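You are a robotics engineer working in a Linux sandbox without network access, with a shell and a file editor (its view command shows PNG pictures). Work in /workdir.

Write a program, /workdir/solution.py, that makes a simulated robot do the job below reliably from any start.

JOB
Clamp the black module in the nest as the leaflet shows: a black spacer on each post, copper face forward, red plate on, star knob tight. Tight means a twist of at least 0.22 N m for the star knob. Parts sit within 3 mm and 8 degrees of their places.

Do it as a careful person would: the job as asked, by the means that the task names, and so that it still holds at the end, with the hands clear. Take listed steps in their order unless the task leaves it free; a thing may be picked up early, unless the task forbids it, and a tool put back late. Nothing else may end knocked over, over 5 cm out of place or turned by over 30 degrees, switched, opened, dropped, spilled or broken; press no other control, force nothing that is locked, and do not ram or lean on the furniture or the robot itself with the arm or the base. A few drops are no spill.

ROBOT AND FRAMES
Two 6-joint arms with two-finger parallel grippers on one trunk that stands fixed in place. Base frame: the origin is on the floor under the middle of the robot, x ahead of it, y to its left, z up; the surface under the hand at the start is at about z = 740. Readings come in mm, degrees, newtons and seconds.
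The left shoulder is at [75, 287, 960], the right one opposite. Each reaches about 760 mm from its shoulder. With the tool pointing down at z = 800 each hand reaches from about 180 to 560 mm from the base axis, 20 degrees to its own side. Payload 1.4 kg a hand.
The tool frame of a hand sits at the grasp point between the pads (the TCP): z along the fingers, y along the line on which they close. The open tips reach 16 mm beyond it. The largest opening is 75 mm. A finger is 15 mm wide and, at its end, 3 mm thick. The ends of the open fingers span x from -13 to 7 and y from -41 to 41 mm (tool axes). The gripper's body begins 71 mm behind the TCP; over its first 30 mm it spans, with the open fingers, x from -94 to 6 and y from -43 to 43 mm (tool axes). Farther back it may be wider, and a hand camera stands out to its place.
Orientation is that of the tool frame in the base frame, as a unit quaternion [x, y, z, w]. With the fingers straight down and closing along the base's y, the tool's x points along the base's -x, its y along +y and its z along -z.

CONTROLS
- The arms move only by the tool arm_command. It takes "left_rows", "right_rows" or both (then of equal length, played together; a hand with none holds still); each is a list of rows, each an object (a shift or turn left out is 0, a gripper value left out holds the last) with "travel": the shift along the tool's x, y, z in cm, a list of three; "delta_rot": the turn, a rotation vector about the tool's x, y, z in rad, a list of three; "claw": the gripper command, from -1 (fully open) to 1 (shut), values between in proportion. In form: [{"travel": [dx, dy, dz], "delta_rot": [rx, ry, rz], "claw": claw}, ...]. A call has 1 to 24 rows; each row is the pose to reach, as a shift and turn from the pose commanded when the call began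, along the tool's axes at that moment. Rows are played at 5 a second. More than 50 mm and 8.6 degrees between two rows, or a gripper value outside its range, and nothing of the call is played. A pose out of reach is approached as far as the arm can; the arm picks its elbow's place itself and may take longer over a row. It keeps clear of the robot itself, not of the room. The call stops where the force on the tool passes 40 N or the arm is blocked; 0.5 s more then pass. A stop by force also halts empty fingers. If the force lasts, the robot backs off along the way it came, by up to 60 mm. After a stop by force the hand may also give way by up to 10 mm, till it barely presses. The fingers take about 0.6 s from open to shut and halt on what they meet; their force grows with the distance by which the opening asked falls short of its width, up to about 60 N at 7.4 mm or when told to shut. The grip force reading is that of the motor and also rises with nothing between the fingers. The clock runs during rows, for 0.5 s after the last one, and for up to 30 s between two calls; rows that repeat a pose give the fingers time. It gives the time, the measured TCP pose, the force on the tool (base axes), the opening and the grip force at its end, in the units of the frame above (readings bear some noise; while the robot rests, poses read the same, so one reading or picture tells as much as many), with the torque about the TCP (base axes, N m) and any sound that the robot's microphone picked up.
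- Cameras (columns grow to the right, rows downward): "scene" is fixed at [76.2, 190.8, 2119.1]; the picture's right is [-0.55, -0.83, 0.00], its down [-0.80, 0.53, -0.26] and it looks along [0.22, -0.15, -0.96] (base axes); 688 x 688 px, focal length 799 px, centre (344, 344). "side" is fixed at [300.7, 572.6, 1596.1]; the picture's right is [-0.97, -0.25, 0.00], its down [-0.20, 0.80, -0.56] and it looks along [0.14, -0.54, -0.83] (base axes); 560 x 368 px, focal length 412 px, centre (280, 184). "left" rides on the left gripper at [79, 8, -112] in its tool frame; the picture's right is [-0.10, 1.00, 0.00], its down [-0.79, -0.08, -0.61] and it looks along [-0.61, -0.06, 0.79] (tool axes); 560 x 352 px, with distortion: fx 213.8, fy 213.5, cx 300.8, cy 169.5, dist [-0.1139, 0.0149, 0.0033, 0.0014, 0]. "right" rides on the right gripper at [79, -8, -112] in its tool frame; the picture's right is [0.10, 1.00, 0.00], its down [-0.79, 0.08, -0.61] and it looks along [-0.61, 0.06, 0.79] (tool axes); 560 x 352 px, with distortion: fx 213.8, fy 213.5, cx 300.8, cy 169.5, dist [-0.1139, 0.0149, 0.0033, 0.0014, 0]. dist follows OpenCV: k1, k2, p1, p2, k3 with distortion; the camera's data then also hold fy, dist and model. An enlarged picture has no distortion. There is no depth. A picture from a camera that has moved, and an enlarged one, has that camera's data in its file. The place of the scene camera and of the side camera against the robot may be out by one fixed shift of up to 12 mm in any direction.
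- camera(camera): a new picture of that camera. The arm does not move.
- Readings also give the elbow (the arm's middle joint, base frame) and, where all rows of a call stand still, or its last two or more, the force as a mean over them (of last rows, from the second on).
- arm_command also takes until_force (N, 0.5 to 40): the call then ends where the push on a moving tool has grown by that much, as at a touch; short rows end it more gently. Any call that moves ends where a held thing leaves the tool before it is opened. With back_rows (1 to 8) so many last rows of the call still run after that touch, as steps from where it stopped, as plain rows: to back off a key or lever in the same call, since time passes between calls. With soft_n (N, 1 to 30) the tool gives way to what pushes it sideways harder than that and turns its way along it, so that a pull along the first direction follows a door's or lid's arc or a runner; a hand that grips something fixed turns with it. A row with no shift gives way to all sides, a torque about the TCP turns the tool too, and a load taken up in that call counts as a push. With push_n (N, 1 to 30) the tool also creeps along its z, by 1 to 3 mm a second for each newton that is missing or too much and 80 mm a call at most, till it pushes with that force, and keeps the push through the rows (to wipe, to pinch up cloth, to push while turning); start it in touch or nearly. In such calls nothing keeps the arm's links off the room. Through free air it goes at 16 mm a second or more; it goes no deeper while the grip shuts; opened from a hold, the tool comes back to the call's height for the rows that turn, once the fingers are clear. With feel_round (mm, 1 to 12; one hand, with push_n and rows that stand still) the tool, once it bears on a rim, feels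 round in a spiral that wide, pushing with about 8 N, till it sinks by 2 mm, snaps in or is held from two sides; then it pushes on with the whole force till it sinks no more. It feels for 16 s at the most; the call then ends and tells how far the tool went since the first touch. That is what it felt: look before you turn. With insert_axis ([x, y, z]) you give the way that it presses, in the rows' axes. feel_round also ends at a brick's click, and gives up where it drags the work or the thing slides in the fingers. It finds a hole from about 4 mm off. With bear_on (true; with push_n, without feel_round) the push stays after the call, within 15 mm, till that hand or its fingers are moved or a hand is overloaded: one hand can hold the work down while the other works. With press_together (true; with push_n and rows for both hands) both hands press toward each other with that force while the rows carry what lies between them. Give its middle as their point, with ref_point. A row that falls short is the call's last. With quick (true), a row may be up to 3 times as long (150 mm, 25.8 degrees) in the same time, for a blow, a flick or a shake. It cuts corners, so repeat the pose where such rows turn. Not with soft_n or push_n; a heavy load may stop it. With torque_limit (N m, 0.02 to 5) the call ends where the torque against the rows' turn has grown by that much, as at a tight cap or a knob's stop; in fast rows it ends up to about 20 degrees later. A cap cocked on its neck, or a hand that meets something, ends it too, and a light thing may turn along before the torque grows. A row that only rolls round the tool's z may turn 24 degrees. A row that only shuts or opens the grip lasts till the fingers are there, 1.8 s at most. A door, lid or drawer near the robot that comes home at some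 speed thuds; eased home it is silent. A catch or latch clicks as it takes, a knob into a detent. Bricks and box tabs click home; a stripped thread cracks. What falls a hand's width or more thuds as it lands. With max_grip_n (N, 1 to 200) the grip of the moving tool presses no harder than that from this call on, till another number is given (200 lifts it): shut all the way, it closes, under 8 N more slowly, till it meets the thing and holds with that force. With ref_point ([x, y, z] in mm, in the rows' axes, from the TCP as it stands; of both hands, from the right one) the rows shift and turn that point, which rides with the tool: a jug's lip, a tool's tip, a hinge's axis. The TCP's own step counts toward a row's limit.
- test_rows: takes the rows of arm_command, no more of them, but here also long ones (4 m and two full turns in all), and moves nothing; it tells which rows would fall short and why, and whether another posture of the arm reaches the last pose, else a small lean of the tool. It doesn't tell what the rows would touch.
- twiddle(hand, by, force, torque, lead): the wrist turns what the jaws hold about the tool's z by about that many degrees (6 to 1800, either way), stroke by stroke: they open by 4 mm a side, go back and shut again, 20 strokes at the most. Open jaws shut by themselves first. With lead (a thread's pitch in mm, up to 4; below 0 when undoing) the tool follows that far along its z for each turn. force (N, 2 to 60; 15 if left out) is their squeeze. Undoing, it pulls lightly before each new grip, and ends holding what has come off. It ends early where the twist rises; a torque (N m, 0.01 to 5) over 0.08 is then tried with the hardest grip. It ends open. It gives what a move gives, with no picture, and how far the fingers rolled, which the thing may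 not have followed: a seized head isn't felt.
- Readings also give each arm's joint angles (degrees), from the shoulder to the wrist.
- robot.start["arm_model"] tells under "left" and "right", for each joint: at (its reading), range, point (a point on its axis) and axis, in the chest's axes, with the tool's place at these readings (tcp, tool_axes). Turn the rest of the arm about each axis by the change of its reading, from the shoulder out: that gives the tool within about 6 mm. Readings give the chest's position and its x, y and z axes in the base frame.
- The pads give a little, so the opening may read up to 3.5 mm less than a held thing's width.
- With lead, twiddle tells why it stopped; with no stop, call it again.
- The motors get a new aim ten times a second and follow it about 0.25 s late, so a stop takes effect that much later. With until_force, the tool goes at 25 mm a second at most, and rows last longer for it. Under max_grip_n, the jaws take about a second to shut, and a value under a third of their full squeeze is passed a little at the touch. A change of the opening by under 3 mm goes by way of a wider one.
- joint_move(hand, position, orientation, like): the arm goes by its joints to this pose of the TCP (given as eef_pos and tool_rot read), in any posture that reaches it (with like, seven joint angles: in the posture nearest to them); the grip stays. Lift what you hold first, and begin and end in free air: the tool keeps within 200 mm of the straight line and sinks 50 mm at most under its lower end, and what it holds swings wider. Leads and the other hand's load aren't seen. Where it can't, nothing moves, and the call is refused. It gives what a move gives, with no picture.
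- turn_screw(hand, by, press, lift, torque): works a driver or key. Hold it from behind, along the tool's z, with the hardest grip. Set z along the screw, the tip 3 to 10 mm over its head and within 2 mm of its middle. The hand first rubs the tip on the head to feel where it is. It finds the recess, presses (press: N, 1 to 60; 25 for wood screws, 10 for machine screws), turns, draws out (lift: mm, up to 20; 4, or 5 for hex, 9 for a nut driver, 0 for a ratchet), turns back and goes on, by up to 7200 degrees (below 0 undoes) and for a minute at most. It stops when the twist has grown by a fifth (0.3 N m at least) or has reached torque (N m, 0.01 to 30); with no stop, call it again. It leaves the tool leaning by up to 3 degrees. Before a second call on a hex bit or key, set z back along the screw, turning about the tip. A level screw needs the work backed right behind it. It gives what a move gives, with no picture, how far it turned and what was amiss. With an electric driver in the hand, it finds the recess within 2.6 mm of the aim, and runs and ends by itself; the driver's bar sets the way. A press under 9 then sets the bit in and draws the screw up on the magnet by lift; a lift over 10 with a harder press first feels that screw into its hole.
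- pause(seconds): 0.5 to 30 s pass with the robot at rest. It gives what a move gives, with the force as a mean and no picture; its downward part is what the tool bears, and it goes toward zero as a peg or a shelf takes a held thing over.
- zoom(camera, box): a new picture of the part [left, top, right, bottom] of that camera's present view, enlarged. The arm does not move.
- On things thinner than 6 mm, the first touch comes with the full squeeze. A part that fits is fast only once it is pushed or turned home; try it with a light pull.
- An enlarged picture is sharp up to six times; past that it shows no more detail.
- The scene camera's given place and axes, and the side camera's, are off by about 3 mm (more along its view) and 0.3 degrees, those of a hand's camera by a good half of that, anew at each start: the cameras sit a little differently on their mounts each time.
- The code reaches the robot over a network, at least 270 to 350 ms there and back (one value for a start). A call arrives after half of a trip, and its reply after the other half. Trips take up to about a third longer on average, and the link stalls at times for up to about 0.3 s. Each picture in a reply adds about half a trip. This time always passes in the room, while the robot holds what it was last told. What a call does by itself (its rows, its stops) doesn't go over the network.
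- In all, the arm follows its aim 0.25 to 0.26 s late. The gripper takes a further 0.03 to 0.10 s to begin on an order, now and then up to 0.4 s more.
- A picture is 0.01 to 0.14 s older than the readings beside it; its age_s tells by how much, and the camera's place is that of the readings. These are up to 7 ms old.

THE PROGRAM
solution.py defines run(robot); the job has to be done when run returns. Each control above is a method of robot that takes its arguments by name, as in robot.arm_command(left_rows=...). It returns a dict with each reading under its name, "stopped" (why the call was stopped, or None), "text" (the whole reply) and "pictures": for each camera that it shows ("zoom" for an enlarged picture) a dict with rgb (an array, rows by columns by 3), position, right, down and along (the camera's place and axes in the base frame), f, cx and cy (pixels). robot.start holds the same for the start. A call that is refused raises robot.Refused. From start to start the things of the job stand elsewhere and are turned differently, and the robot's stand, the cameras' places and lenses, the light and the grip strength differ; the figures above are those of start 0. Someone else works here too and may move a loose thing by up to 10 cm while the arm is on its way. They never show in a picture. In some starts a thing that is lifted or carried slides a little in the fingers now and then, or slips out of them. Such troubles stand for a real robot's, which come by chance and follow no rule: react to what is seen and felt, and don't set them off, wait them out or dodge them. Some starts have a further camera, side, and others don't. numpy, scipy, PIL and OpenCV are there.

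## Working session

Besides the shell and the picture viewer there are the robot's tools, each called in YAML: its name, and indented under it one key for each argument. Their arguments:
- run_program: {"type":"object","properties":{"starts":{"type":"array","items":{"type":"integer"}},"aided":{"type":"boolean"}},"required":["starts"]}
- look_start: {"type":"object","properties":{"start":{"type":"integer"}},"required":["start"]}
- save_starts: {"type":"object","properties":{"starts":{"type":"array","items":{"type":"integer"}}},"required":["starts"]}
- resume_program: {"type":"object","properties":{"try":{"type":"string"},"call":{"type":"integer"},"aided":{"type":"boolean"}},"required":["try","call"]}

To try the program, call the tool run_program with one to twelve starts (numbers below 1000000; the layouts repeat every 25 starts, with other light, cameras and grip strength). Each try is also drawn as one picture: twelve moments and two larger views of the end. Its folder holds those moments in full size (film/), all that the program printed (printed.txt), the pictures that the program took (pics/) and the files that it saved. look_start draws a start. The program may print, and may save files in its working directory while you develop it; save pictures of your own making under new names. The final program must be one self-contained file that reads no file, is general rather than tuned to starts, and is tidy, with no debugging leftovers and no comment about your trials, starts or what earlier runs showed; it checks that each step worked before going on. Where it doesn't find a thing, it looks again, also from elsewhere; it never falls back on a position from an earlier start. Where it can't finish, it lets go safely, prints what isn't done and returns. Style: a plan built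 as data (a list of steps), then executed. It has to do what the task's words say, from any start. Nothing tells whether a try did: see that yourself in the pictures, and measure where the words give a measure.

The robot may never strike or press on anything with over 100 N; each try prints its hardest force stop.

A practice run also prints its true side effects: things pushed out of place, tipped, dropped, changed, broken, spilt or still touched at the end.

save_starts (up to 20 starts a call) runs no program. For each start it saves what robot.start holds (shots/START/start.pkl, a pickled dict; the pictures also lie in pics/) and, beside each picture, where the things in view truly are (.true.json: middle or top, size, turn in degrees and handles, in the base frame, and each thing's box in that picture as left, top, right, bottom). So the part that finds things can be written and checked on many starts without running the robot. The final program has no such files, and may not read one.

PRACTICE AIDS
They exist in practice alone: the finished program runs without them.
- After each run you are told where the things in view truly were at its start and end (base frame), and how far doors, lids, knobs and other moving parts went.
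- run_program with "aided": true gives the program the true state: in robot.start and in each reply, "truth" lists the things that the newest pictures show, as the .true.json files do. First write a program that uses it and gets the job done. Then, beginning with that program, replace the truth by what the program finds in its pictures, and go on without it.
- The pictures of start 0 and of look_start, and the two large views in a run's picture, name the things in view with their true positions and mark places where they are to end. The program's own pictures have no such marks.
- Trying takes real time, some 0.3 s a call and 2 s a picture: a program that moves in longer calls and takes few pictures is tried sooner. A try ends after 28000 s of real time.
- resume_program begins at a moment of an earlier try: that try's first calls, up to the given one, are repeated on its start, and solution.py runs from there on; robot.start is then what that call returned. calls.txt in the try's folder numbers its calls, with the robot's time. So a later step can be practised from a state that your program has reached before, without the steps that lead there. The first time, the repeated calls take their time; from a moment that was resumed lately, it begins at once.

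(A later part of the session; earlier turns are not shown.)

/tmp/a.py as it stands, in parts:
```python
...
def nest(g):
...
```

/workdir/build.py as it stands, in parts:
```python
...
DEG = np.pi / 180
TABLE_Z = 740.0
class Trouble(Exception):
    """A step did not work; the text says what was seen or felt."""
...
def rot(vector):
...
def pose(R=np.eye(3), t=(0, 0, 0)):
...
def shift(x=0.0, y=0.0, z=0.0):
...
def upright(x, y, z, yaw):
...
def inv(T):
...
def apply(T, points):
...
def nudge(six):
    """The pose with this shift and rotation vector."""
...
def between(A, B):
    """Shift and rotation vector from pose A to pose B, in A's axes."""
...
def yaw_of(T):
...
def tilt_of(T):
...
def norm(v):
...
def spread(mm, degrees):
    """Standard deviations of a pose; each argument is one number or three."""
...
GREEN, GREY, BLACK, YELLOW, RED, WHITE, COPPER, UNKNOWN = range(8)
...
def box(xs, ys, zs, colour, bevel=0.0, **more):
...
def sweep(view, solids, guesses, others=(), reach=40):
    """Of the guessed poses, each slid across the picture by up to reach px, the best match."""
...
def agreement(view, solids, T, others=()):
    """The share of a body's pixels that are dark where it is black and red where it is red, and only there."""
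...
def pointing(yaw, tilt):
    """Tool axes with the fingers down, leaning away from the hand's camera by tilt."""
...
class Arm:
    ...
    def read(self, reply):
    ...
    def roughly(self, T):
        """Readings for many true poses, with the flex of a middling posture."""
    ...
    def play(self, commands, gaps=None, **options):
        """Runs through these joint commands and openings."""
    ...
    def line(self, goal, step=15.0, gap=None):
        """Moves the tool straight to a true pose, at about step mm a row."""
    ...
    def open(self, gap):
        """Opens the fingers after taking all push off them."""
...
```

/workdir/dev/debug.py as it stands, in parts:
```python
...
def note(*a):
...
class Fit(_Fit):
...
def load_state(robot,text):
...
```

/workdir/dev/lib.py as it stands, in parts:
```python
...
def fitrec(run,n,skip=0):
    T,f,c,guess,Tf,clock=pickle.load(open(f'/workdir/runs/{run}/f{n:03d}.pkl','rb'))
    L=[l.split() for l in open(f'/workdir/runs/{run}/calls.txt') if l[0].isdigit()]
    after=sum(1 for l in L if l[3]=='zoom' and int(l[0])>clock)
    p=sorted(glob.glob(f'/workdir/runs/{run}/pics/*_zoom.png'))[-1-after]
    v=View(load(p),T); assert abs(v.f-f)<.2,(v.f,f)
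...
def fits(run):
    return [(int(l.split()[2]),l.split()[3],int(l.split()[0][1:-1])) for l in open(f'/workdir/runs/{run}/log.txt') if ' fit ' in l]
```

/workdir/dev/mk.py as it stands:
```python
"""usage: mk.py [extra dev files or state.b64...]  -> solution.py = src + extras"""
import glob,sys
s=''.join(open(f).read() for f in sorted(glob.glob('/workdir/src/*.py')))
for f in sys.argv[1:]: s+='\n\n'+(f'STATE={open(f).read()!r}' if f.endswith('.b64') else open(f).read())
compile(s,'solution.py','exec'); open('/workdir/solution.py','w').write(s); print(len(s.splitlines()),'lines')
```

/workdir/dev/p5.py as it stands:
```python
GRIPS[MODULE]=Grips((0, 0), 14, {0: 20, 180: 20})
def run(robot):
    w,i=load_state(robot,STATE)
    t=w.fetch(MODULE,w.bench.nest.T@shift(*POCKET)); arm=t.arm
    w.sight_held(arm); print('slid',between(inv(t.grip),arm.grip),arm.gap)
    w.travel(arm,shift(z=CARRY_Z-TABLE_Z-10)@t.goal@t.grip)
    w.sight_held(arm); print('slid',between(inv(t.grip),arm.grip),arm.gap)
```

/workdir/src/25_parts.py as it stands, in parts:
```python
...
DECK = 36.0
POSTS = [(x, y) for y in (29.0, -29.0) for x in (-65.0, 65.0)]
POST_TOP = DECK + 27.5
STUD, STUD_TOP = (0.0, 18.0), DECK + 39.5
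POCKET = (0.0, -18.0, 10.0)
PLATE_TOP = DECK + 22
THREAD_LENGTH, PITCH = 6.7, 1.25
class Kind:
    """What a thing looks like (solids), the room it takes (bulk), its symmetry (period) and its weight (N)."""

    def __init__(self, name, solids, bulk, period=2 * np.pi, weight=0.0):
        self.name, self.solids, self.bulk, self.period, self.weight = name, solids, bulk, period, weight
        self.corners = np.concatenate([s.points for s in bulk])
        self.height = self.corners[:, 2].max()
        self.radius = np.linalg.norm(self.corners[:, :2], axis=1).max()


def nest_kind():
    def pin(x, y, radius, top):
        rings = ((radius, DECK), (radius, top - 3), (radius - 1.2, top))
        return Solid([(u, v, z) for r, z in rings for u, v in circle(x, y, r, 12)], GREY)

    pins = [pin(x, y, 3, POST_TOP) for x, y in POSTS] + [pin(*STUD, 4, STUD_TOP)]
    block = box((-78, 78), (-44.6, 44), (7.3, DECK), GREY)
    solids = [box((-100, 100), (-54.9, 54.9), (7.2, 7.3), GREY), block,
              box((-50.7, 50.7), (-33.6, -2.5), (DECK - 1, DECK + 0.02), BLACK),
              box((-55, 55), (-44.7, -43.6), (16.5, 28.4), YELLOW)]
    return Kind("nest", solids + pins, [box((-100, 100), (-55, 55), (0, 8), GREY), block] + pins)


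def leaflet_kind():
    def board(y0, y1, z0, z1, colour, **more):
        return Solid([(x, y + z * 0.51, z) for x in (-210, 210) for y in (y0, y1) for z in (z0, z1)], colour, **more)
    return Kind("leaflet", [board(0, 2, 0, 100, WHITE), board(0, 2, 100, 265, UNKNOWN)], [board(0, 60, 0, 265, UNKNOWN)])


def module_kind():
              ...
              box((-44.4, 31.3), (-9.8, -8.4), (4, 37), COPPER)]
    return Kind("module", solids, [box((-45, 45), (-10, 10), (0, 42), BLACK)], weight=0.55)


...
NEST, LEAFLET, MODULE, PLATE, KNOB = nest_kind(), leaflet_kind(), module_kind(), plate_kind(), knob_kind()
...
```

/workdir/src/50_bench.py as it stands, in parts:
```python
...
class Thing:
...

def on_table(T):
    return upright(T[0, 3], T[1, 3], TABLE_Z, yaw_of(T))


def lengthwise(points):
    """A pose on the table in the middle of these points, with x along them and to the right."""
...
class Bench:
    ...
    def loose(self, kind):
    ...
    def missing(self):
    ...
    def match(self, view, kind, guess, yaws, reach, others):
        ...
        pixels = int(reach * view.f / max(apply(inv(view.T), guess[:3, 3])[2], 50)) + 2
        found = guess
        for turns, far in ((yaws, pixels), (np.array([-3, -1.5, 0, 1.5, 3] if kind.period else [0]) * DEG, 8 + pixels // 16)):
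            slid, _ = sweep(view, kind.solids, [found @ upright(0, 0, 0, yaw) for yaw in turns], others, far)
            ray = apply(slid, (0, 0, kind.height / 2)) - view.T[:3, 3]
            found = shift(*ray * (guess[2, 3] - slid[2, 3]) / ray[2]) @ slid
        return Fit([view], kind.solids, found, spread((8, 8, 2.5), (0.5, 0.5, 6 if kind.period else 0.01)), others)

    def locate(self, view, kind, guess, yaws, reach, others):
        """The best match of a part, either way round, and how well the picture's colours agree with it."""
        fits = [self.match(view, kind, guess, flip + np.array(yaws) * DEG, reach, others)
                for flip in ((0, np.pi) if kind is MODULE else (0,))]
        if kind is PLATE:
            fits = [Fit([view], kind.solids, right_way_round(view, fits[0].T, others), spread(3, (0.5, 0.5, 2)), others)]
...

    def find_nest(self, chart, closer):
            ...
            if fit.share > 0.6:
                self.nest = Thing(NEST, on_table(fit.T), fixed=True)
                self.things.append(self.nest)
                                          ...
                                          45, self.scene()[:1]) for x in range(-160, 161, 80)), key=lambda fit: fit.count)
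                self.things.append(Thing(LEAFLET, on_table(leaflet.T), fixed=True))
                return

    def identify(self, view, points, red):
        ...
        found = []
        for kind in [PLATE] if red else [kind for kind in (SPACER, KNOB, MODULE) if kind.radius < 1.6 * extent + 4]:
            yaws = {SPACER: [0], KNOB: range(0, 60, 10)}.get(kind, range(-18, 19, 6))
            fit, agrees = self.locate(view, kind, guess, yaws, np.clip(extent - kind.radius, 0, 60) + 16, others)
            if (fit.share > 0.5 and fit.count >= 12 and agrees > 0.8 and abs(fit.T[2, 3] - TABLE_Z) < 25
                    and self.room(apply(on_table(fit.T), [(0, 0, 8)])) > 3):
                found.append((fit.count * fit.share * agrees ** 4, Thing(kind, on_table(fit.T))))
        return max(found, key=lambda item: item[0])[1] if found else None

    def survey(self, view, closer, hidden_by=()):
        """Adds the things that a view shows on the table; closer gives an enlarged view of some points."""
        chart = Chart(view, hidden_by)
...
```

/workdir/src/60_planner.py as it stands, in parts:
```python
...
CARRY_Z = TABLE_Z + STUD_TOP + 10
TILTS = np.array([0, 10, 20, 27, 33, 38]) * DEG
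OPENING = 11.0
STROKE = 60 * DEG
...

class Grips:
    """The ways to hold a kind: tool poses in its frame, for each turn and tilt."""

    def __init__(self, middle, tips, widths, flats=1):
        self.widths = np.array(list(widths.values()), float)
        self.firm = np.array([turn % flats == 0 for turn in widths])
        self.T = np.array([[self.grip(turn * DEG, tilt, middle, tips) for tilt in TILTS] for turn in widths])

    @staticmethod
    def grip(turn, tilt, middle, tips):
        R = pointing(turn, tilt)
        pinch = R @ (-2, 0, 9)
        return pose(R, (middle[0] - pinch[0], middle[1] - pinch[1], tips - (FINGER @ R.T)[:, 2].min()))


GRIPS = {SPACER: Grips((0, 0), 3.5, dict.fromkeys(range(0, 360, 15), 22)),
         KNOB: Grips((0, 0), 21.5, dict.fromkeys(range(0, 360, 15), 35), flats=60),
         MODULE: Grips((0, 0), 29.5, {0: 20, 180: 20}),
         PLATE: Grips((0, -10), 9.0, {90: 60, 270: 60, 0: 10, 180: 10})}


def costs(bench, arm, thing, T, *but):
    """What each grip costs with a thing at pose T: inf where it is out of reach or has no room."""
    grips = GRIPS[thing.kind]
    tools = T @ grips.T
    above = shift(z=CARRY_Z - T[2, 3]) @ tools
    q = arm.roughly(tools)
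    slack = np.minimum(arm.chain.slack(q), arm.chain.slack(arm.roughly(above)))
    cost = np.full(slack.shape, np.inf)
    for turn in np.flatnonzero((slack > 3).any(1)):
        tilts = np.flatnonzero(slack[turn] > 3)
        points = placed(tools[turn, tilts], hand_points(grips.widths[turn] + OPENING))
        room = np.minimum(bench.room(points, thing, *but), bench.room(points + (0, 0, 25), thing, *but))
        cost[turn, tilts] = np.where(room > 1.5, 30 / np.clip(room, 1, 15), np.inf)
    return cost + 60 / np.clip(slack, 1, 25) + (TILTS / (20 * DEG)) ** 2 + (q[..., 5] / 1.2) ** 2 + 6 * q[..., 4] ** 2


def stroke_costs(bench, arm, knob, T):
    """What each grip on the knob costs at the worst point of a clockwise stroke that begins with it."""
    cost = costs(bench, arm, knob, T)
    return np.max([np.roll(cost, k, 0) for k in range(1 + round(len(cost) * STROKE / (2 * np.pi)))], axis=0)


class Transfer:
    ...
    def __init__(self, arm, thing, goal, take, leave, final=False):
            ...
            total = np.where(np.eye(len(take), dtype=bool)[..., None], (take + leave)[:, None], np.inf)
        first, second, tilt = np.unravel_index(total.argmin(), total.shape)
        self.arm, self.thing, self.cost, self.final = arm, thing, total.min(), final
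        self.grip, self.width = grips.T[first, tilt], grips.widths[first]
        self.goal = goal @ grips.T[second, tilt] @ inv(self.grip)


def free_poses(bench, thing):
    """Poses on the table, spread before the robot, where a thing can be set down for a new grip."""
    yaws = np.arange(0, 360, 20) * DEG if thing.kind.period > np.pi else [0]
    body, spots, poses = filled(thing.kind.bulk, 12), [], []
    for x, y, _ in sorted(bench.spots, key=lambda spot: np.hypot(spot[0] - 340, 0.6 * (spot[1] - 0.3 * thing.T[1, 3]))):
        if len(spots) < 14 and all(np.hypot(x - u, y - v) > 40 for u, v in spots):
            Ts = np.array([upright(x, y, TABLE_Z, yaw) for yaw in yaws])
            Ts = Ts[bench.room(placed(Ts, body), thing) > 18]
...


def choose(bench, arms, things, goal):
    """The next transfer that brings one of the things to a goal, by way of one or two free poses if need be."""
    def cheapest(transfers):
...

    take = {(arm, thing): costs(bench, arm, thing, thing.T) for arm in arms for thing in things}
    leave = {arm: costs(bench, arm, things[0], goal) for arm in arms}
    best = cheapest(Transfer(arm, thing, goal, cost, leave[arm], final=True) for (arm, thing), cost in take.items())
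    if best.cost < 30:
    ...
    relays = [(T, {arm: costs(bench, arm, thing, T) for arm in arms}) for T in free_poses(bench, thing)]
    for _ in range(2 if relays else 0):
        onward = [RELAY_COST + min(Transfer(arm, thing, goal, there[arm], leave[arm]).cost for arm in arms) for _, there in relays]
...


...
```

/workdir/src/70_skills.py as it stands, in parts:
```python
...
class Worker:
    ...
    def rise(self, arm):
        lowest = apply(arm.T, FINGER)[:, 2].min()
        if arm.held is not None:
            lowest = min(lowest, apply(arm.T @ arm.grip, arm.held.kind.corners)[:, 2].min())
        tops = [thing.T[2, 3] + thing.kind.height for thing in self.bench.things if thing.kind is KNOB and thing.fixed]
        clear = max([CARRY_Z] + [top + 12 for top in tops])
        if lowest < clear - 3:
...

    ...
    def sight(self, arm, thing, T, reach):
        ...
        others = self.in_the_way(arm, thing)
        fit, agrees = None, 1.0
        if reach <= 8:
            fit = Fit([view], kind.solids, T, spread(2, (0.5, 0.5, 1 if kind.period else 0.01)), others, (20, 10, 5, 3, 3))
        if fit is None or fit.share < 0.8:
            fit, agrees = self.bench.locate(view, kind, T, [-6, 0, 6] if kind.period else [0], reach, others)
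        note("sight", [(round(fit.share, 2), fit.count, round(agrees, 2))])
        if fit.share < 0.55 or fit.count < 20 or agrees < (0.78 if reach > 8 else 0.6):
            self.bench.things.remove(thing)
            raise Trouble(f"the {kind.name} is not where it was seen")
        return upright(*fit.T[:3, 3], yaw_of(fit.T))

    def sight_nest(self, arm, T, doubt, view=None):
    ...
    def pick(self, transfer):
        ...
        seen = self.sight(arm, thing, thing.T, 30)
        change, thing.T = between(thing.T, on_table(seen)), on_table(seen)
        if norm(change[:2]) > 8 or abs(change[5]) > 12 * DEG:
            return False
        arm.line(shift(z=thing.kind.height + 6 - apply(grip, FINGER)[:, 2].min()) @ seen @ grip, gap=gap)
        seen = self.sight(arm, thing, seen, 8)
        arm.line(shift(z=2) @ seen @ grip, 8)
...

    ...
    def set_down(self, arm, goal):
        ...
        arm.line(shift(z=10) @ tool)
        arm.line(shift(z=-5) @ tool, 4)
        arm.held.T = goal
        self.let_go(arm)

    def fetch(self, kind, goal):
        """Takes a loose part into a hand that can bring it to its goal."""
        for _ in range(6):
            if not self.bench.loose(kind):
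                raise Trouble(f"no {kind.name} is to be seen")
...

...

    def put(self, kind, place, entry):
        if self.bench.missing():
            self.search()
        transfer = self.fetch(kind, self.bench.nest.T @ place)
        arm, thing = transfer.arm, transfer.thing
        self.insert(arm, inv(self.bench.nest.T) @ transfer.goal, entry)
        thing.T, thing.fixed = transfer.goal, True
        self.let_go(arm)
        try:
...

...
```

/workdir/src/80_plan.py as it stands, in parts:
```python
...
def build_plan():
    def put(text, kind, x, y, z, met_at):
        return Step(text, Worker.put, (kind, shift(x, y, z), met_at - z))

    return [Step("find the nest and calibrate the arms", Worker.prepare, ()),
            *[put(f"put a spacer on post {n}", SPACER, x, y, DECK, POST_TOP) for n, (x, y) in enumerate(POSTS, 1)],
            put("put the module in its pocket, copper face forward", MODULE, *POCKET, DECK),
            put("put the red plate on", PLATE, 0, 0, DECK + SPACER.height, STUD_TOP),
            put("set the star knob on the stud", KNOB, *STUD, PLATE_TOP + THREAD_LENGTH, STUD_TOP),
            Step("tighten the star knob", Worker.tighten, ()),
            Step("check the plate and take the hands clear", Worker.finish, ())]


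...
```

resume_program:
  try: "017_start56"
  call: 176

```text
start 56: the program crashed; ended at 337 s after 0 calls; force stops 0; side effects: none; picture: runs/018_start56/film.png
truly, at the start (base frame, mm): sample module middle [464.0, 33.0, 761.0], turned -111.0 degrees; clamp plate middle [495.0, -400.0, 750.0], turned 38.0 degrees; nest spacer middle [413.0, -167.0, 748.0], turned 157.0 degrees; nest spacer middle [553.0, 124.0, 748.0], turned -170.0 degrees; nest spacer middle [396.0, -56.0, 748.0], turned 28.0 degrees; nest spacer middle [529.0, 14.0, 748.0], turned 118.0 degrees; star knob middle [473.0, -196.0, 757.0], turned -110.0 degrees; electronic load middle [483.0, 620.0, 799.0], turned -90.0 degrees
truly, at the end (base frame, mm): sample module middle [464.0, 33.0, 761.0], turned -111.0 degrees; clamp plate middle [495.0, -400.0, 750.0], turned 38.0 degrees; nest spacer middle [582.0, -188.0, 784.0], turned 152.0 degrees; nest spacer middle [562.0, -176.0, 784.0], turned 51.0 degrees; nest spacer middle [582.0, -58.0, 784.0], turned 19.0 degrees; nest spacer middle [524.0, -58.0, 784.0], turned 97.0 degrees; star knob middle [473.0, -196.0, 757.0], turned -110.0 degrees; nest leaflet middle [733.0, -109.0, 873.0], turned -89.0 degrees; electronic load middle [483.0, 620.0, 799.0], turned -90.0 degrees
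Traceback (most recent call last):
  File "solution.py", line 1512, in run
    t=w.fetch(MODULE,w.bench.nest.T@shift(*POCKET)); arm=t.arm
  File "solution.py", line 1239, in fetch
    transfer = choose(self.bench, self.arms, self.bench.loose(kind), goal)
  File "solution.py", line 980, in choose
    raise Trouble(f"no grip brings the {thing.kind.name} to its place")
<run_path>.Trouble: no grip brings the module to its place
```

```bash
cd /workdir && sed -i 's/w.bench.nest.T@shift(\*POCKET))/w.bench.nest.T@shift(*POCKET)@shift(z=16))/; s/CARRY_Z-TABLE_Z-10/CARRY_Z-TABLE_Z-26/' dev/p5.py && python3 dev/mk.py dev/debug.py runs/017_start56/state176.b64 dev/p5.py
```

```text
1515 lines
```

resume_program:
  try: "017_start56"
  call: 176

```text
start 56: the program ran to its end; ended at 360 s after 14 calls; force stops 0; side effects: cn module is still touched; picture: runs/019_start56/film.png
truly, at the start (base frame, mm): sample module middle [464.0, 33.0, 761.0], turned -111.0 degrees; clamp plate middle [495.0, -400.0, 750.0], turned 38.0 degrees; nest spacer middle [413.0, -167.0, 748.0], turned 157.0 degrees; nest spacer middle [553.0, 124.0, 748.0], turned -170.0 degrees; nest spacer middle [396.0, -56.0, 748.0], turned 28.0 degrees; nest spacer middle [529.0, 14.0, 748.0], turned 118.0 degrees; star knob middle [473.0, -196.0, 757.0], turned -110.0 degrees; electronic load middle [483.0, 620.0, 799.0], turned -90.0 degrees
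truly, at the end (base frame, mm): sample module middle [535.0, -124.0, 843.0], turned -90.0 degrees; clamp plate middle [495.0, -400.0, 750.0], turned 38.0 degrees; nest spacer middle [582.0, -188.0, 784.0], turned 152.0 degrees; nest spacer middle [562.0, -176.0, 784.0], turned 51.0 degrees; nest spacer middle [582.0, -58.0, 784.0], turned 19.0 degrees; nest spacer middle [524.0, -58.0, 784.0], turned 97.0 degrees; star knob middle [473.0, -196.0, 757.0], turned -110.0 degrees; nest leaflet middle [733.0, -109.0, 873.0], turned -89.0 degrees; electronic load middle [483.0, 620.0, 799.0], turned -90.0 degrees
slid [-0.6 -0.7  0.5 -0.   0.   0. ] 19.7
slid [-0.6 -0.7  0.5 -0.   0.   0. ] 19.7
```

```bash
cd /workdir && sed -i 's/(0, 0), 14,/(0, 0), 29.5,/' dev/p5.py && python3 dev/mk.py dev/debug.py runs/017_start56/state176.b64 dev/p5.py
```

```text
1515 lines
```

resume_program:
  try: "017_start56"
  call: 176

```text
start 56: the program ran to its end; ended at 360 s after 15 calls; force stops 0; side effects: cn module is still touched; picture: runs/020_start56/film.png
truly, at the start (base frame, mm): sample module middle [464.0, 33.0, 761.0], turned -111.0 degrees; clamp plate middle [495.0, -400.0, 750.0], turned 38.0 degrees; nest spacer middle [413.0, -167.0, 748.0], turned 157.0 degrees; nest spacer middle [553.0, 124.0, 748.0], turned -170.0 degrees; nest spacer middle [396.0, -56.0, 748.0], turned 28.0 degrees; nest spacer middle [529.0, 14.0, 748.0], turned 118.0 degrees; star knob middle [473.0, -196.0, 757.0], turned -110.0 degrees; electronic load middle [483.0, 620.0, 799.0], turned -90.0 degrees
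truly, at the end (base frame, mm): sample module middle [535.0, -125.0, 844.0], turned -90.0 degrees; clamp plate middle [495.0, -400.0, 750.0], turned 38.0 degrees; nest spacer middle [582.0, -188.0, 784.0], turned 152.0 degrees; nest spacer middle [562.0, -176.0, 784.0], turned 51.0 degrees; nest spacer middle [582.0, -58.0, 784.0], turned 19.0 degrees; nest spacer middle [524.0, -58.0, 784.0], turned 97.0 degrees; star knob middle [473.0, -196.0, 757.0], turned -110.0 degrees; nest leaflet middle [733.0, -109.0, 873.0], turned -89.0 degrees; electronic load middle [483.0, 620.0, 799.0], turned -90.0 degrees
slid [ 0.3 -0.6 -1.3 -0.   0.  -0. ] 19.2
slid [ 0.6 -0.7 -1.1 -0.   0.  -0. ] 19.2
```

```bash
cd /workdir && python3 - <<'E'
exec(open('dev/lib.py').read())
ims=[]
for run,lo,hi in (('017_start56',188,214),('017_start82',182,209)):
    L=[l.split() for l in open(f'runs/{run}/calls.txt') if l[0].isdigit()]
    Z=[int(l[0]) for l in L if l[3]=='zoom']; P=sorted(glob.glob(f'runs/{run}/pics/*_zoom.png'))
    P=P[-len(Z):]
    for c,p in zip(Z,P):
        if lo<=c<=hi:
            im=cv2.resize(cv2.imread(p),(320,200)); cv2.putText(im,f'{c} {p[-12:-9]}',(4,14),0,.5,(0,255,255),1); ims.append(im)
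while len(ims)%5: ims.append(ims[0]*0)
cv2.imwrite('/tmp/a.png',np.vstack([np.hstack(ims[i:i+5]) for i in range(0,len(ims),5)]))
E
```

```text
(no output)
```

View /tmp/a.png

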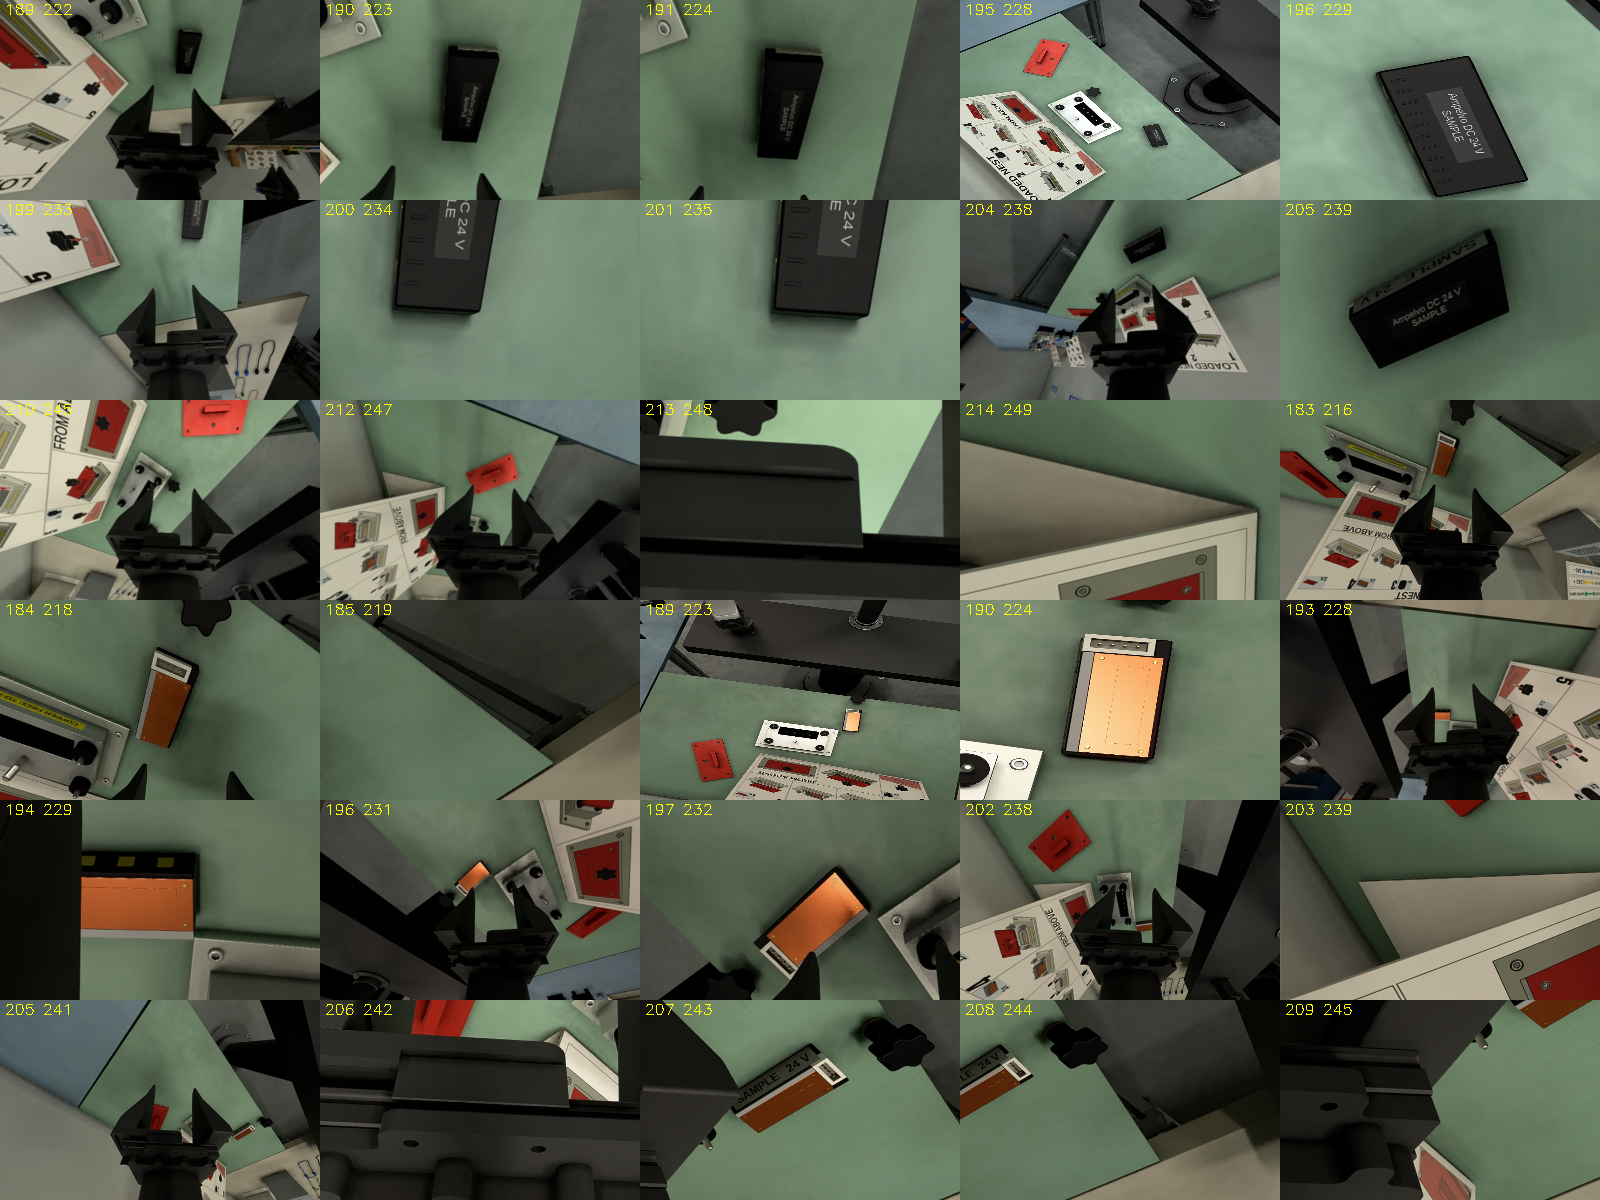

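```bash
cd /workdir && cp -r src /tmp/src_017 && python3 - <<'E'
def sub(p,*pairs):
    s=open(p).read()
    for a,b in pairs:
        assert s.count(a)==1,(p,a,s.count(a))
        s=s.replace(a,b)
    open(p,'w').write(s)

sub('src/25_parts.py',
('''    """What a thing looks like (solids), the room it takes (bulk), its symmetry (period) and its weight (N)."""

    def __init__(self, name, solids, bulk, period=2 * np.pi, weight=0.0):
''','''    """What a thing looks like (solids), the room it takes (bulk), its symmetry (period) and its weight (N).

    Its rests are its poses on level ground: upright, and after each of its falls (rotation vectors in degrees).
    """

    def __init__(self, name, solids, bulk, period=2 * np.pi, weight=0.0, falls=()):
'''),
('''        self.radius = np.linalg.norm(self.corners[:, :2], axis=1).max()
''','''        self.radius = np.linalg.norm(self.corners[:, :2], axis=1).max()
        self.middle = np.array([0, 0, self.height / 2])
        self.rests = [np.eye(4)]
        for R in (rot(np.multiply(fall, DEG)) for fall in falls):
            self.rests.append(pose(R, -np.r_[(R @ self.middle)[:2], (self.corners @ R[2]).min()]))

    def rest(self, T):
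        """The rest that a pose comes nearest to."""
        return max(self.rests, key=lambda rest: rest[2, :3] @ T[2, :3])

    def footing(self, T):
        """The level pose of the ground under a thing at pose T."""
        ground = T @ inv(self.rest(T))
        return upright(*ground[:3, 3], yaw_of(ground))

    def on_table(self, T):
        ground = self.footing(T)
        return shift(z=TABLE_Z - ground[2, 3]) @ ground @ self.rest(T)

    def heights(self, T):
        return apply(T, self.corners)[:, 2]
'''),
('''    return Kind("module", solids, [box((-45, 45), (-10, 10), (0, 42), BLACK)], weight=0.55)
''','''    falls = [(180, 0, 0), (90, 0, 0), (-90, 0, 0), (0, 90, 0), (0, -90, 0)]
    return Kind("module", solids, [box((-45, 45), (-10, 10), (0, 42), BLACK)], weight=0.55, falls=falls)
'''))

sub('src/50_bench.py',
('''def on_table(T):
    return upright(T[0, 3], T[1, 3], TABLE_Z, yaw_of(T))


''',''),
('''        found = guess
        for turns''','''        found, rest = guess, kind.rest(guess)
        for turns'''),
('''            slid, _ = sweep(view, kind.solids, [found @ upright(0, 0, 0, yaw) for yaw in turns], others, far)
            ray = apply(slid, (0, 0, kind.height / 2)) - view.T[:3, 3]
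''','''            guesses = [kind.footing(found) @ upright(0, 0, 0, yaw) @ rest for yaw in turns]
            slid, _ = sweep(view, kind.solids, guesses, others, far)
            ray = apply(slid, kind.middle) - view.T[:3, 3]
'''),
('''        return Fit([view], kind.solids, found, spread((8, 8, 2.5), (0.5, 0.5, 6 if kind.period else 0.01)), others)
''','''        sigma = spread((8, 8, 2.5), (0.5, 0.5, 6 if kind.period else 0.01))
        return Fit([view], kind.solids, found, sigma, others, axes=kind.footing(found))
'''),
('''        fits = [self.match(view, kind, guess, flip + np.array(yaws) * DEG, reach, others)
                for flip in ((0, np.pi) if kind is MODULE else (0,))]
''','''        flips = [np.eye(3)] + [rot(np.pi * axis) for axis in np.eye(3) if kind is MODULE]
        fits = [self.match(view, kind, guess @ pose(R, kind.middle - R @ kind.middle), np.array(yaws) * DEG, reach, others)
                for R in flips]
'''),
('Thing(NEST, on_table(fit.T), fixed=True)','Thing(NEST, NEST.on_table(fit.T), fixed=True)'),
('Thing(LEAFLET, on_table(leaflet.T), fixed=True)','Thing(LEAFLET, LEAFLET.on_table(leaflet.T), fixed=True)'),
('''        for kind in [PLATE] if red else [kind for kind in (SPACER, KNOB, MODULE) if kind.radius < 1.6 * extent + 4]:
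            yaws = {SPACER: [0], KNOB: range(0, 60, 10)}.get(kind, range(-18, 19, 6))
            fit, agrees = self.locate(view, kind, guess, yaws, np.clip(extent - kind.radius, 0, 60) + 16, others)
            if (fit.share > 0.5 and fit.count >= 12 and agrees > 0.8 and abs(fit.T[2, 3] - TABLE_Z) < 25
                    and self.room(apply(on_table(fit.T), [(0, 0, 8)])) > 3):
                found.append((fit.count * fit.share * agrees ** 4, Thing(kind, on_table(fit.T))))
''','''        for kind in [PLATE] if red else [kind for kind in (SPACER, KNOB, MODULE) if kind.radius < 1.6 * extent + 4]:
            for rest in kind.rests[::2] if kind in self.missing() else kind.rests[:1]:
                aslant = range(-18, 19, 6) if abs(rest[2, 0]) < 0.5 else range(-90, 90, 15)
                yaws = {SPACER: [0], KNOB: range(0, 60, 10)}.get(kind, aslant)
                fit, agrees = self.locate(view, kind, guess @ rest, yaws, np.clip(extent - kind.radius, 0, 60) + 16, others)
                T = kind.on_table(fit.T)
                if (fit.share > 0.5 and fit.count >= 12 and agrees > 0.8 and abs(fit.T[2, 3] - T[2, 3]) < 25
                        and self.room(apply(kind.footing(T), [(0, 0, 8)])) > 3):
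                    found.append((fit.count * fit.share * agrees ** 4, Thing(kind, T)))
'''))

s=open('src/60_planner.py').read()
a=s.index('class Grips:'); b=s.index('def stroke_costs')
s=s[:a]+'''class Grips:
    """The ways to hold a kind: tool poses in its frame, for each side and lean.

    A side is a rest of the kind, the hand's turn (degrees), the width gripped and the place of the fingertips.
    A lean is the hand's tilt (degrees) and how far beyond that place it grips.
    """

    def __init__(self, sides, leans=LEANS, flats=1):
        self.widths = np.array([width for _, _, width, _ in sides], float)
        self.firm = np.array([turn % flats == 0 for _, turn, _, _ in sides])
        self.centred = np.array([beyond == 0 for _, beyond in leans])
        self.T = np.array([[inv(rest) @ self.grip(turn * DEG, tips, tilt * DEG, beyond) for tilt, beyond in leans]
                           for rest, turn, _, tips in sides])

    @staticmethod
    def grip(turn, tips, tilt, beyond):
        R = pointing(turn, tilt)
        pinch = R @ (-2, 0, 9) - rot([0, 0, turn])[:, 0] * beyond
        return pose(R, np.subtract(tips, (*pinch[:2], (FINGER @ R.T)[:, 2].min())))


GRIPS = {SPACER: Grips([(np.eye(4), turn, 22, (0, 0, 3.5)) for turn in range(0, 360, 15)]),
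         KNOB: Grips([(np.eye(4), turn, 35, (0, 0, 21.5)) for turn in range(0, 360, 15)], flats=60),
         PLATE: Grips([(np.eye(4), turn, 60 if turn % 180 else 10, (0, -10, 8.5)) for turn in range(0, 360, 90)]),
         MODULE: Grips([(rest, turn, width, (0, 0, tips)) for turn in (0, 180) for rest, width, tips
                        in zip(MODULE.rests, (20, 20, 42, 42), (21.5, 21.5, 3.5, 3.5))], LEANS + QUARTER_TURN_LEANS)}


def costs(bench, arm, thing, T):
    """What each grip costs with a thing at pose T: inf where it is out of reach or has no room."""
    grips = GRIPS[thing.kind]
    tools = T @ grips.T
    above = shift(z=CARRY_Z - thing.kind.heights(T).min()) @ tools
    q = arm.roughly(tools)
    slack = np.minimum(arm.chain.slack(q), arm.chain.slack(arm.roughly(above)))
    over_table = placed(tools, BODY)[..., 2].min(-1) - TABLE_Z - 12
    usable, room = (slack > 3) & (over_table > 0), np.zeros(slack.shape)
    for side in np.flatnonzero(usable.any(1)):
        points = placed(tools[side, usable[side]], hand_points(grips.widths[side] + OPENING))
        room[side, usable[side]] = np.minimum(bench.room(points, thing), bench.room(points + (0, 0, 25), thing))
    room, tilt = np.minimum(room, over_table), np.arccos(np.clip(-tools[..., 2, 2], -1, 1))
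    cost = 30 / np.clip(room, 1, 15) + 60 / np.clip(slack, 1, 25) + (tilt / (20 * DEG)) ** 2
    return np.where(room > 1.5, cost + (q[..., 5] / 1.2) ** 2 + 6 * q[..., 4] ** 2, np.inf)


'''+s[b:]
open('src/60_planner.py','w').write(s)
sub('src/60_planner.py',
('TILTS = np.array([0, 10, 20, 27, 33, 38]) * DEG\n','LEANS = [(tilt, 0) for tilt in (0, 10, 20, 27, 33, 38)]\nQUARTER_TURN_LEANS = [(35, -20), (-30, 20)]\n'),
('first, second, tilt = np.unravel','first, second, lean = np.unravel'),
('grips.T[first, tilt], grips','grips.T[first, lean], grips'),
('grips.T[second, tilt] @','grips.T[second, lean] @'),
('''    """Poses on the table, spread before the robot, where a thing can be set down for a new grip."""
    yaws = np.arange(0, 360, 20) * DEG if thing.kind.period > np.pi else [0]
    body, spots, poses = filled(thing.kind.bulk, 12), [], []
''','''    """Poses on the table where a thing can be set down for a new grip; a fallen one may also go on end."""
    kind, now = thing.kind, thing.kind.rest(thing.T)
    rests = [rest for rest in kind.rests if rest is now or tilt_of(now) > 1 and (tilt_of(rest) < 1 or abs(rest[2, 0]) > 0.5)]
    yaws = np.arange(0, 360, 20) * DEG if kind.period > np.pi else [0]
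    body, spots, poses = filled(kind.bulk, 12), [], []
'''),
('np.array([upright(x, y, TABLE_Z, yaw) for yaw in yaws])','np.array([upright(x, y, TABLE_Z, yaw) @ rest for yaw in yaws for rest in rests])'),
('by way of one or two free poses if need be','by way of up to three free poses if need be'),
('''    leave = {arm: costs(bench, arm, things[0], goal) for arm in arms}
''','''    leave = {arm: np.where(GRIPS[things[0].kind].centred, costs(bench, arm, things[0], goal), np.inf) for arm in arms}
'''),
('range(2 if relays else 0)','range(3 if relays else 0)'))

sub('src/70_skills.py',
('''        lowest = apply(arm.T, FINGER)[:, 2].min()
        if arm.held is not None:
            lowest = min(lowest, apply(arm.T @ arm.grip, arm.held.kind.corners)[:, 2].min())
        tops = [thing.T[2, 3] + thing.kind.height for thing in self.bench.things if thing.kind is KNOB and thing.fixed]
''','''        lowest = apply(arm.T, hand_points(0))[:, 2].min()
        if arm.held is not None:
            lowest = min(lowest, arm.held.kind.heights(arm.T @ arm.grip).min())
        tops = [thing.kind.heights(thing.T).max() for thing in self.bench.things
                if thing.kind in (KNOB, MODULE) and thing is not arm.held]
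'''),
('''        fit, agrees = None, 1.0
        if reach <= 8:
            fit = Fit([view], kind.solids, T, spread(2, (0.5, 0.5, 1 if kind.period else 0.01)), others, (20, 10, 5, 3, 3))
        if fit is None or fit.share < 0.8:
            fit, agrees = self.bench.locate(view, kind, T, [-6, 0, 6] if kind.period else [0], reach, others)
        note("sight", [(round(fit.share, 2), fit.count, round(agrees, 2))])
        if fit.share < 0.55 or fit.count < 20 or agrees < (0.78 if reach > 8 else 0.6):
            self.bench.things.remove(thing)
            raise Trouble(f"the {kind.name} is not where it was seen")
        return upright(*fit.T[:3, 3], yaw_of(fit.T))
''','''        yaws = np.array([-6, 0, 6] if kind.period else [0])
        if reach > 8:
            fit, agrees = self.bench.locate(view, kind, T, yaws, reach, others)
        else:
            sigma = spread(2, (0.5, 0.5, 1 if kind.period else 0.01))
            fit = Fit([view], kind.solids, T, sigma, others, (20, 10, 5, 3, 3), kind.footing(T))
            if fit.share < 0.8:
                fit = max(fit, self.bench.match(view, kind, T, yaws * DEG, reach, others), key=lambda fit: fit.share)
            agrees = agreement(view, kind.solids, fit.T, others)
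        note("sight", [(round(fit.share, 2), fit.count, round(agrees, 2))])
        if fit.share < 0.55 or fit.count < 20 or agrees < (0.78 if reach > 8 else 0.6):
            self.bench.things.remove(thing)
            raise Trouble(f"the {kind.name} is not where it was seen")
        return kind.footing(fit.T) @ kind.rest(fit.T)
'''),
('''        change, thing.T = between(thing.T, on_table(seen)), on_table(seen)
        if norm(change[:2]) > 8 or abs(change[5]) > 12 * DEG:
            return False
        arm.line(shift(z=thing.kind.height + 6 - apply(grip, FINGER)[:, 2].min()) @ seen @ grip, gap=gap)
''','''        change, thing.T = between(thing.T, thing.kind.on_table(seen)), thing.kind.on_table(seen)
        if norm(change[:3]) > 8 or norm(change[3:]) > 12 * DEG:
            return False
        arm.line(shift(z=thing.kind.heights(seen).max() + 6 - apply(seen @ grip, FINGER)[:, 2].min()) @ seen @ grip, gap=gap)
'''),
('''        arm.line(shift(z=-5) @ tool, 4)
''','''        for depth in (5, 9, 13):
            arm.line(shift(z=-depth) @ tool, 4)
            note("setting", depth, arm.T[2, 3] - tool[2, 3], arm.force)
            if arm.T[2, 3] - tool[2, 3] > 2.5 - depth:
                break
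'''),
('''        for _ in range(6):
            if not self.bench.loose''','''        for _ in range(9):
            if not self.bench.loose'''),
('''    def put(self, kind, place, entry):
        if self.bench.missing():
            self.search()
        transfer = self.fetch(kind, self.bench.nest.T @ place)
        arm, thing = transfer.arm, transfer.thing
        self.insert(arm, inv(self.bench.nest.T) @ transfer.goal, entry)
        thing.T, thing.fixed = transfer.goal, True
''','''    def put(self, kind, place, met_at, early=0.0):
        """Brings a part to its place in the nest, which it meets at one height; it may slide the last early mm."""
        if self.bench.missing():
            self.search()
        transfer = self.fetch(kind, self.bench.nest.T @ shift(*place) @ shift(z=early))
        arm, thing = transfer.arm, transfer.thing
        self.insert(arm, inv(self.bench.nest.T) @ transfer.goal, met_at - place[2] - early)
        thing.T, thing.fixed = shift(z=-early) @ transfer.goal, True
'''))
sub('src/80_plan.py',
('''    def put(text, kind, x, y, z, met_at):
        return Step(text, Worker.put, (kind, shift(x, y, z), met_at - z))

    return [Step("find the nest and calibrate the arms", Worker.prepare, ()),
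            *[put(f"put a spacer on post {n}", SPACER, x, y, DECK, POST_TOP) for n, (x, y) in enumerate(POSTS, 1)],
            put("put the module in its pocket, copper face forward", MODULE, *POCKET, DECK),
            put("put the red plate on", PLATE, 0, 0, DECK + SPACER.height, STUD_TOP),
            put("set the star knob on the stud", KNOB, *STUD, PLATE_TOP + THREAD_LENGTH, STUD_TOP),
''','''    return [Step("find the nest and calibrate the arms", Worker.prepare, ()),
            *[Step(f"put a spacer on post {n}", Worker.put, (SPACER, (*post, DECK), POST_TOP))
              for n, post in enumerate(POSTS, 1)],
            Step("put the module in its pocket, copper face forward", Worker.put, (MODULE, POCKET, DECK, 8)),
            Step("put the red plate on", Worker.put, (PLATE, (0, 0, DECK + SPACER.height), STUD_TOP)),
            Step("set the star knob on the stud", Worker.put, (KNOB, (*STUD, PLATE_TOP + THREAD_LENGTH), STUD_TOP)),
'''))
E
cat > /tmp/plan.py <<'E'
exec(open('/workdir/dev/lib.py').read())
import base64,zlib
os.chdir('/tmp'); exec(open('/workdir/dev/debug.py').read())
class R: Refused=Exception; start=None
rng=np.random.default_rng(int(sys.argv[1]) if len(sys.argv)>1 else 0)
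for run in sorted(glob.glob('/workdir/runs/017*'))[int(sys.argv[1])::4]:
    c=[l for l in open(run+'/log.txt') if 'STATE 5' in l][0].split()[0][1:-1]
    w,_=load_state(R,open(f'{run}/state{c}.b64').read())
    m=w.bench.loose(MODULE)[0]; T0=m.T
    for k in (2,3):
        m.T=T0@shift(y=31*(-1)**(k+1))@upright(0,0,0,rng.normal()*.2)@MODULE.rests[k]
        if w.bench.room(apply(m.T,filled(MODULE.bulk,12))[None],m)[0]<0: print(run[-7:],k,'on something'); continue
        out=[]; t0=time.time()
        for i in range(6):
            try: t=choose(w.bench,w.arms,[m],w.bench.nest.T@shift(*POCKET)@shift(z=8))
            except Trouble as e: out.append(str(e)); break
            a=(m.T@t.grip); b=t.goal@t.grip
            tl=lambda T:round(np.arctan2(-T[2,0],-T[2,2])/DEG)
            out.append(f"{t.arm.name[0]} {tl(a)}->{tl(b)} rest{[r is MODULE.rest(t.goal) for r in MODULE.rests].index(True)} {t.goal[:2,3].round()} c{t.cost:.0f}")
            m.T=t.goal
            if t.final: break
        print(run[-7:],k,f'{time.time()-t0:.0f}s',' | '.join(out),flush=True)
E
nproc; for i in 0 1 2 3; do OMP_NUM_THREADS=1 python3 /tmp/plan.py $i > /tmp/plan$i.txt 2>&1 & done; wait; cat /tmp/plan?.txt
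```

```text
2
start50 2 62s r 35->-55 rest5 [430.  26.] c94 | r 60->-30 rest0 [420.   8.] c60 | l 33->33 rest0 [539.  34.] c25
start50 3 on something
start56 2 71s r 35->-55 rest5 [ 436. -123.] c86 | r 60->-30 rest0 [ 420. -232.] c52 | r 20->20 rest0 [ 534. -133.] c23
start56 3 73s l -30->60 rest4 [436. -27.] c86 | r 60->-30 rest0 [ 420. -112.] c53 | r 20->20 rest0 [ 534. -133.] c23
start62 2 84s l 35->-55 rest5 [440.  73.] c80 | l 60->-30 rest0 [372.  80.] c46 | r 10->10 rest0 [488. -69.] c17
start62 3 59s l 35->-55 rest5 [382. -34.] c82 | l 60->-30 rest0 [372.  80.] c46 | r 10->10 rest0 [488. -69.] c17
start51 2 73s l 35->-55 rest5 [465. 176.] c85 | l 60->-30 rest0 [348. 104.] c47 | r 10->10 rest0 [436.  31.] c17
start51 3 68s l -30->60 rest4 [364.  21.] c80 | r 60->-30 rest0 [348. -88.] c45 | l 10->10 rest0 [436.  31.] c17
start58 2 73s r 35->-55 rest4 [392. -81.] c84 | r 60->-30 rest0 [ 372. -208.] c49 | r 10->10 rest0 [496. -80.] c19
start58 3 77s r 35->-55 rest4 [382.  26.] c81 | r 60->-30 rest0 [ 372. -136.] c48 | r 10->10 rest0 [496. -80.] c20
start64 2 62s l 27->27 rest2 [ 455. -104.] c107 | l 35->-55 rest5 [489. 200.] c85 | l 60->-30 rest0 [420. 344.] c53 | l 0->0 rest0 [533.  71.] c24
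start64 3 23s l 35->-55 rest5 [430. -82.] c86 | l 60->-30 rest0 [420. 248.] c53 | l 0->0 rest0 [533.  71.] c24
start53 2 58s r -30->60 rest5 [ 400. -211.] c83 | r -55->35 rest0 [348.  32.] c49 | r 10->10 rest0 [430. -74.] c17
start53 3 66s r -30->60 rest5 [364.  -5.] c77 | l 60->-30 rest0 [348.  56.] c46 | r 10->10 rest0 [430. -74.] c17
start59 2 68s l -30->60 rest5 [388. -27.] c77 | r 60->-30 rest0 [ 372. -136.] c47 | l 20->20 rest0 [484.  23.] c19
start59 3 75s l -30->60 rest4 [388. -27.] c77 | r 60->-30 rest0 [ 372. -136.] c47 | l 20->20 rest0 [484.  23.] c19
start77 2 68s r -30->60 rest4 [412.  67.] c76 | l 60->-30 rest0 [300.   8.] c45 | r 0->0 rest0 [425. -65.] c16
start77 3 on something
start55 2 65s l 35->-55 rest5 [440.  73.] c84 | l 60->-30 rest0 [420. 104.] c52 | r 27->27 rest0 [537. -78.] c22
start55 3 65s l 35->-55 rest5 [488. 193.] c86 | l 60->-30 rest0 [420. 104.] c52 | r 27->27 rest0 [537. -78.] c22
start60 2 65s l -30->60 rest5 [364. -27.] c78 | r 60->-30 rest0 [348. -64.] c46 | l 10->10 rest0 [446.  23.] c17
start60 3 67s l -30->60 rest4 [364. -27.] c76 | r 60->-30 rest0 [348. -16.] c47 | l 10->10 rest0 [446.  23.] c17
start82 2 74s l 35->-55 rest5 [416.  73.] c79 | l 60->-30 rest0 [348.  80.] c47 | r 10->10 rest0 [432. -66.] c17
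start82 3 33s l 35->-55 rest5 [358. -34.] c80 | l 60->-30 rest0 [348.  80.] c47 | r 10->10 rest0 [432. -66.] c17
```

```bash
cd /workdir && cat > dev/p6.py <<'E'
# practice probe: let go of the module after its first lift, then see whether the program recovers
_plan=build_plan
def build_plan(): p=_plan(); return [p[0],p[5]]
_pick=Worker.pick; _dropped=[]
def _p(self,t):
    ok=_pick(self,t)
    if ok and not _dropped:
        _dropped.append(1); a=t.arm; s=1 if int(abs(self.robot.start['left_eef_pos'][0]*10))%2 else -1
        M=a.T@a.grip
        a.line(M@nudge([0,0,-15,s*14*DEG,0,0])@inv(a.grip)); h=a.held; a.held=None
        a.play([a.command]*4,45); a.play([a.command]*4,0); a.held=h; note('DROPPED',s)
        raise Trouble('let go on purpose')
    return ok
Worker.pick=_p
E
python3 dev/mk.py dev/debug.py dev/p6.py
```

```text
1565 lines
```

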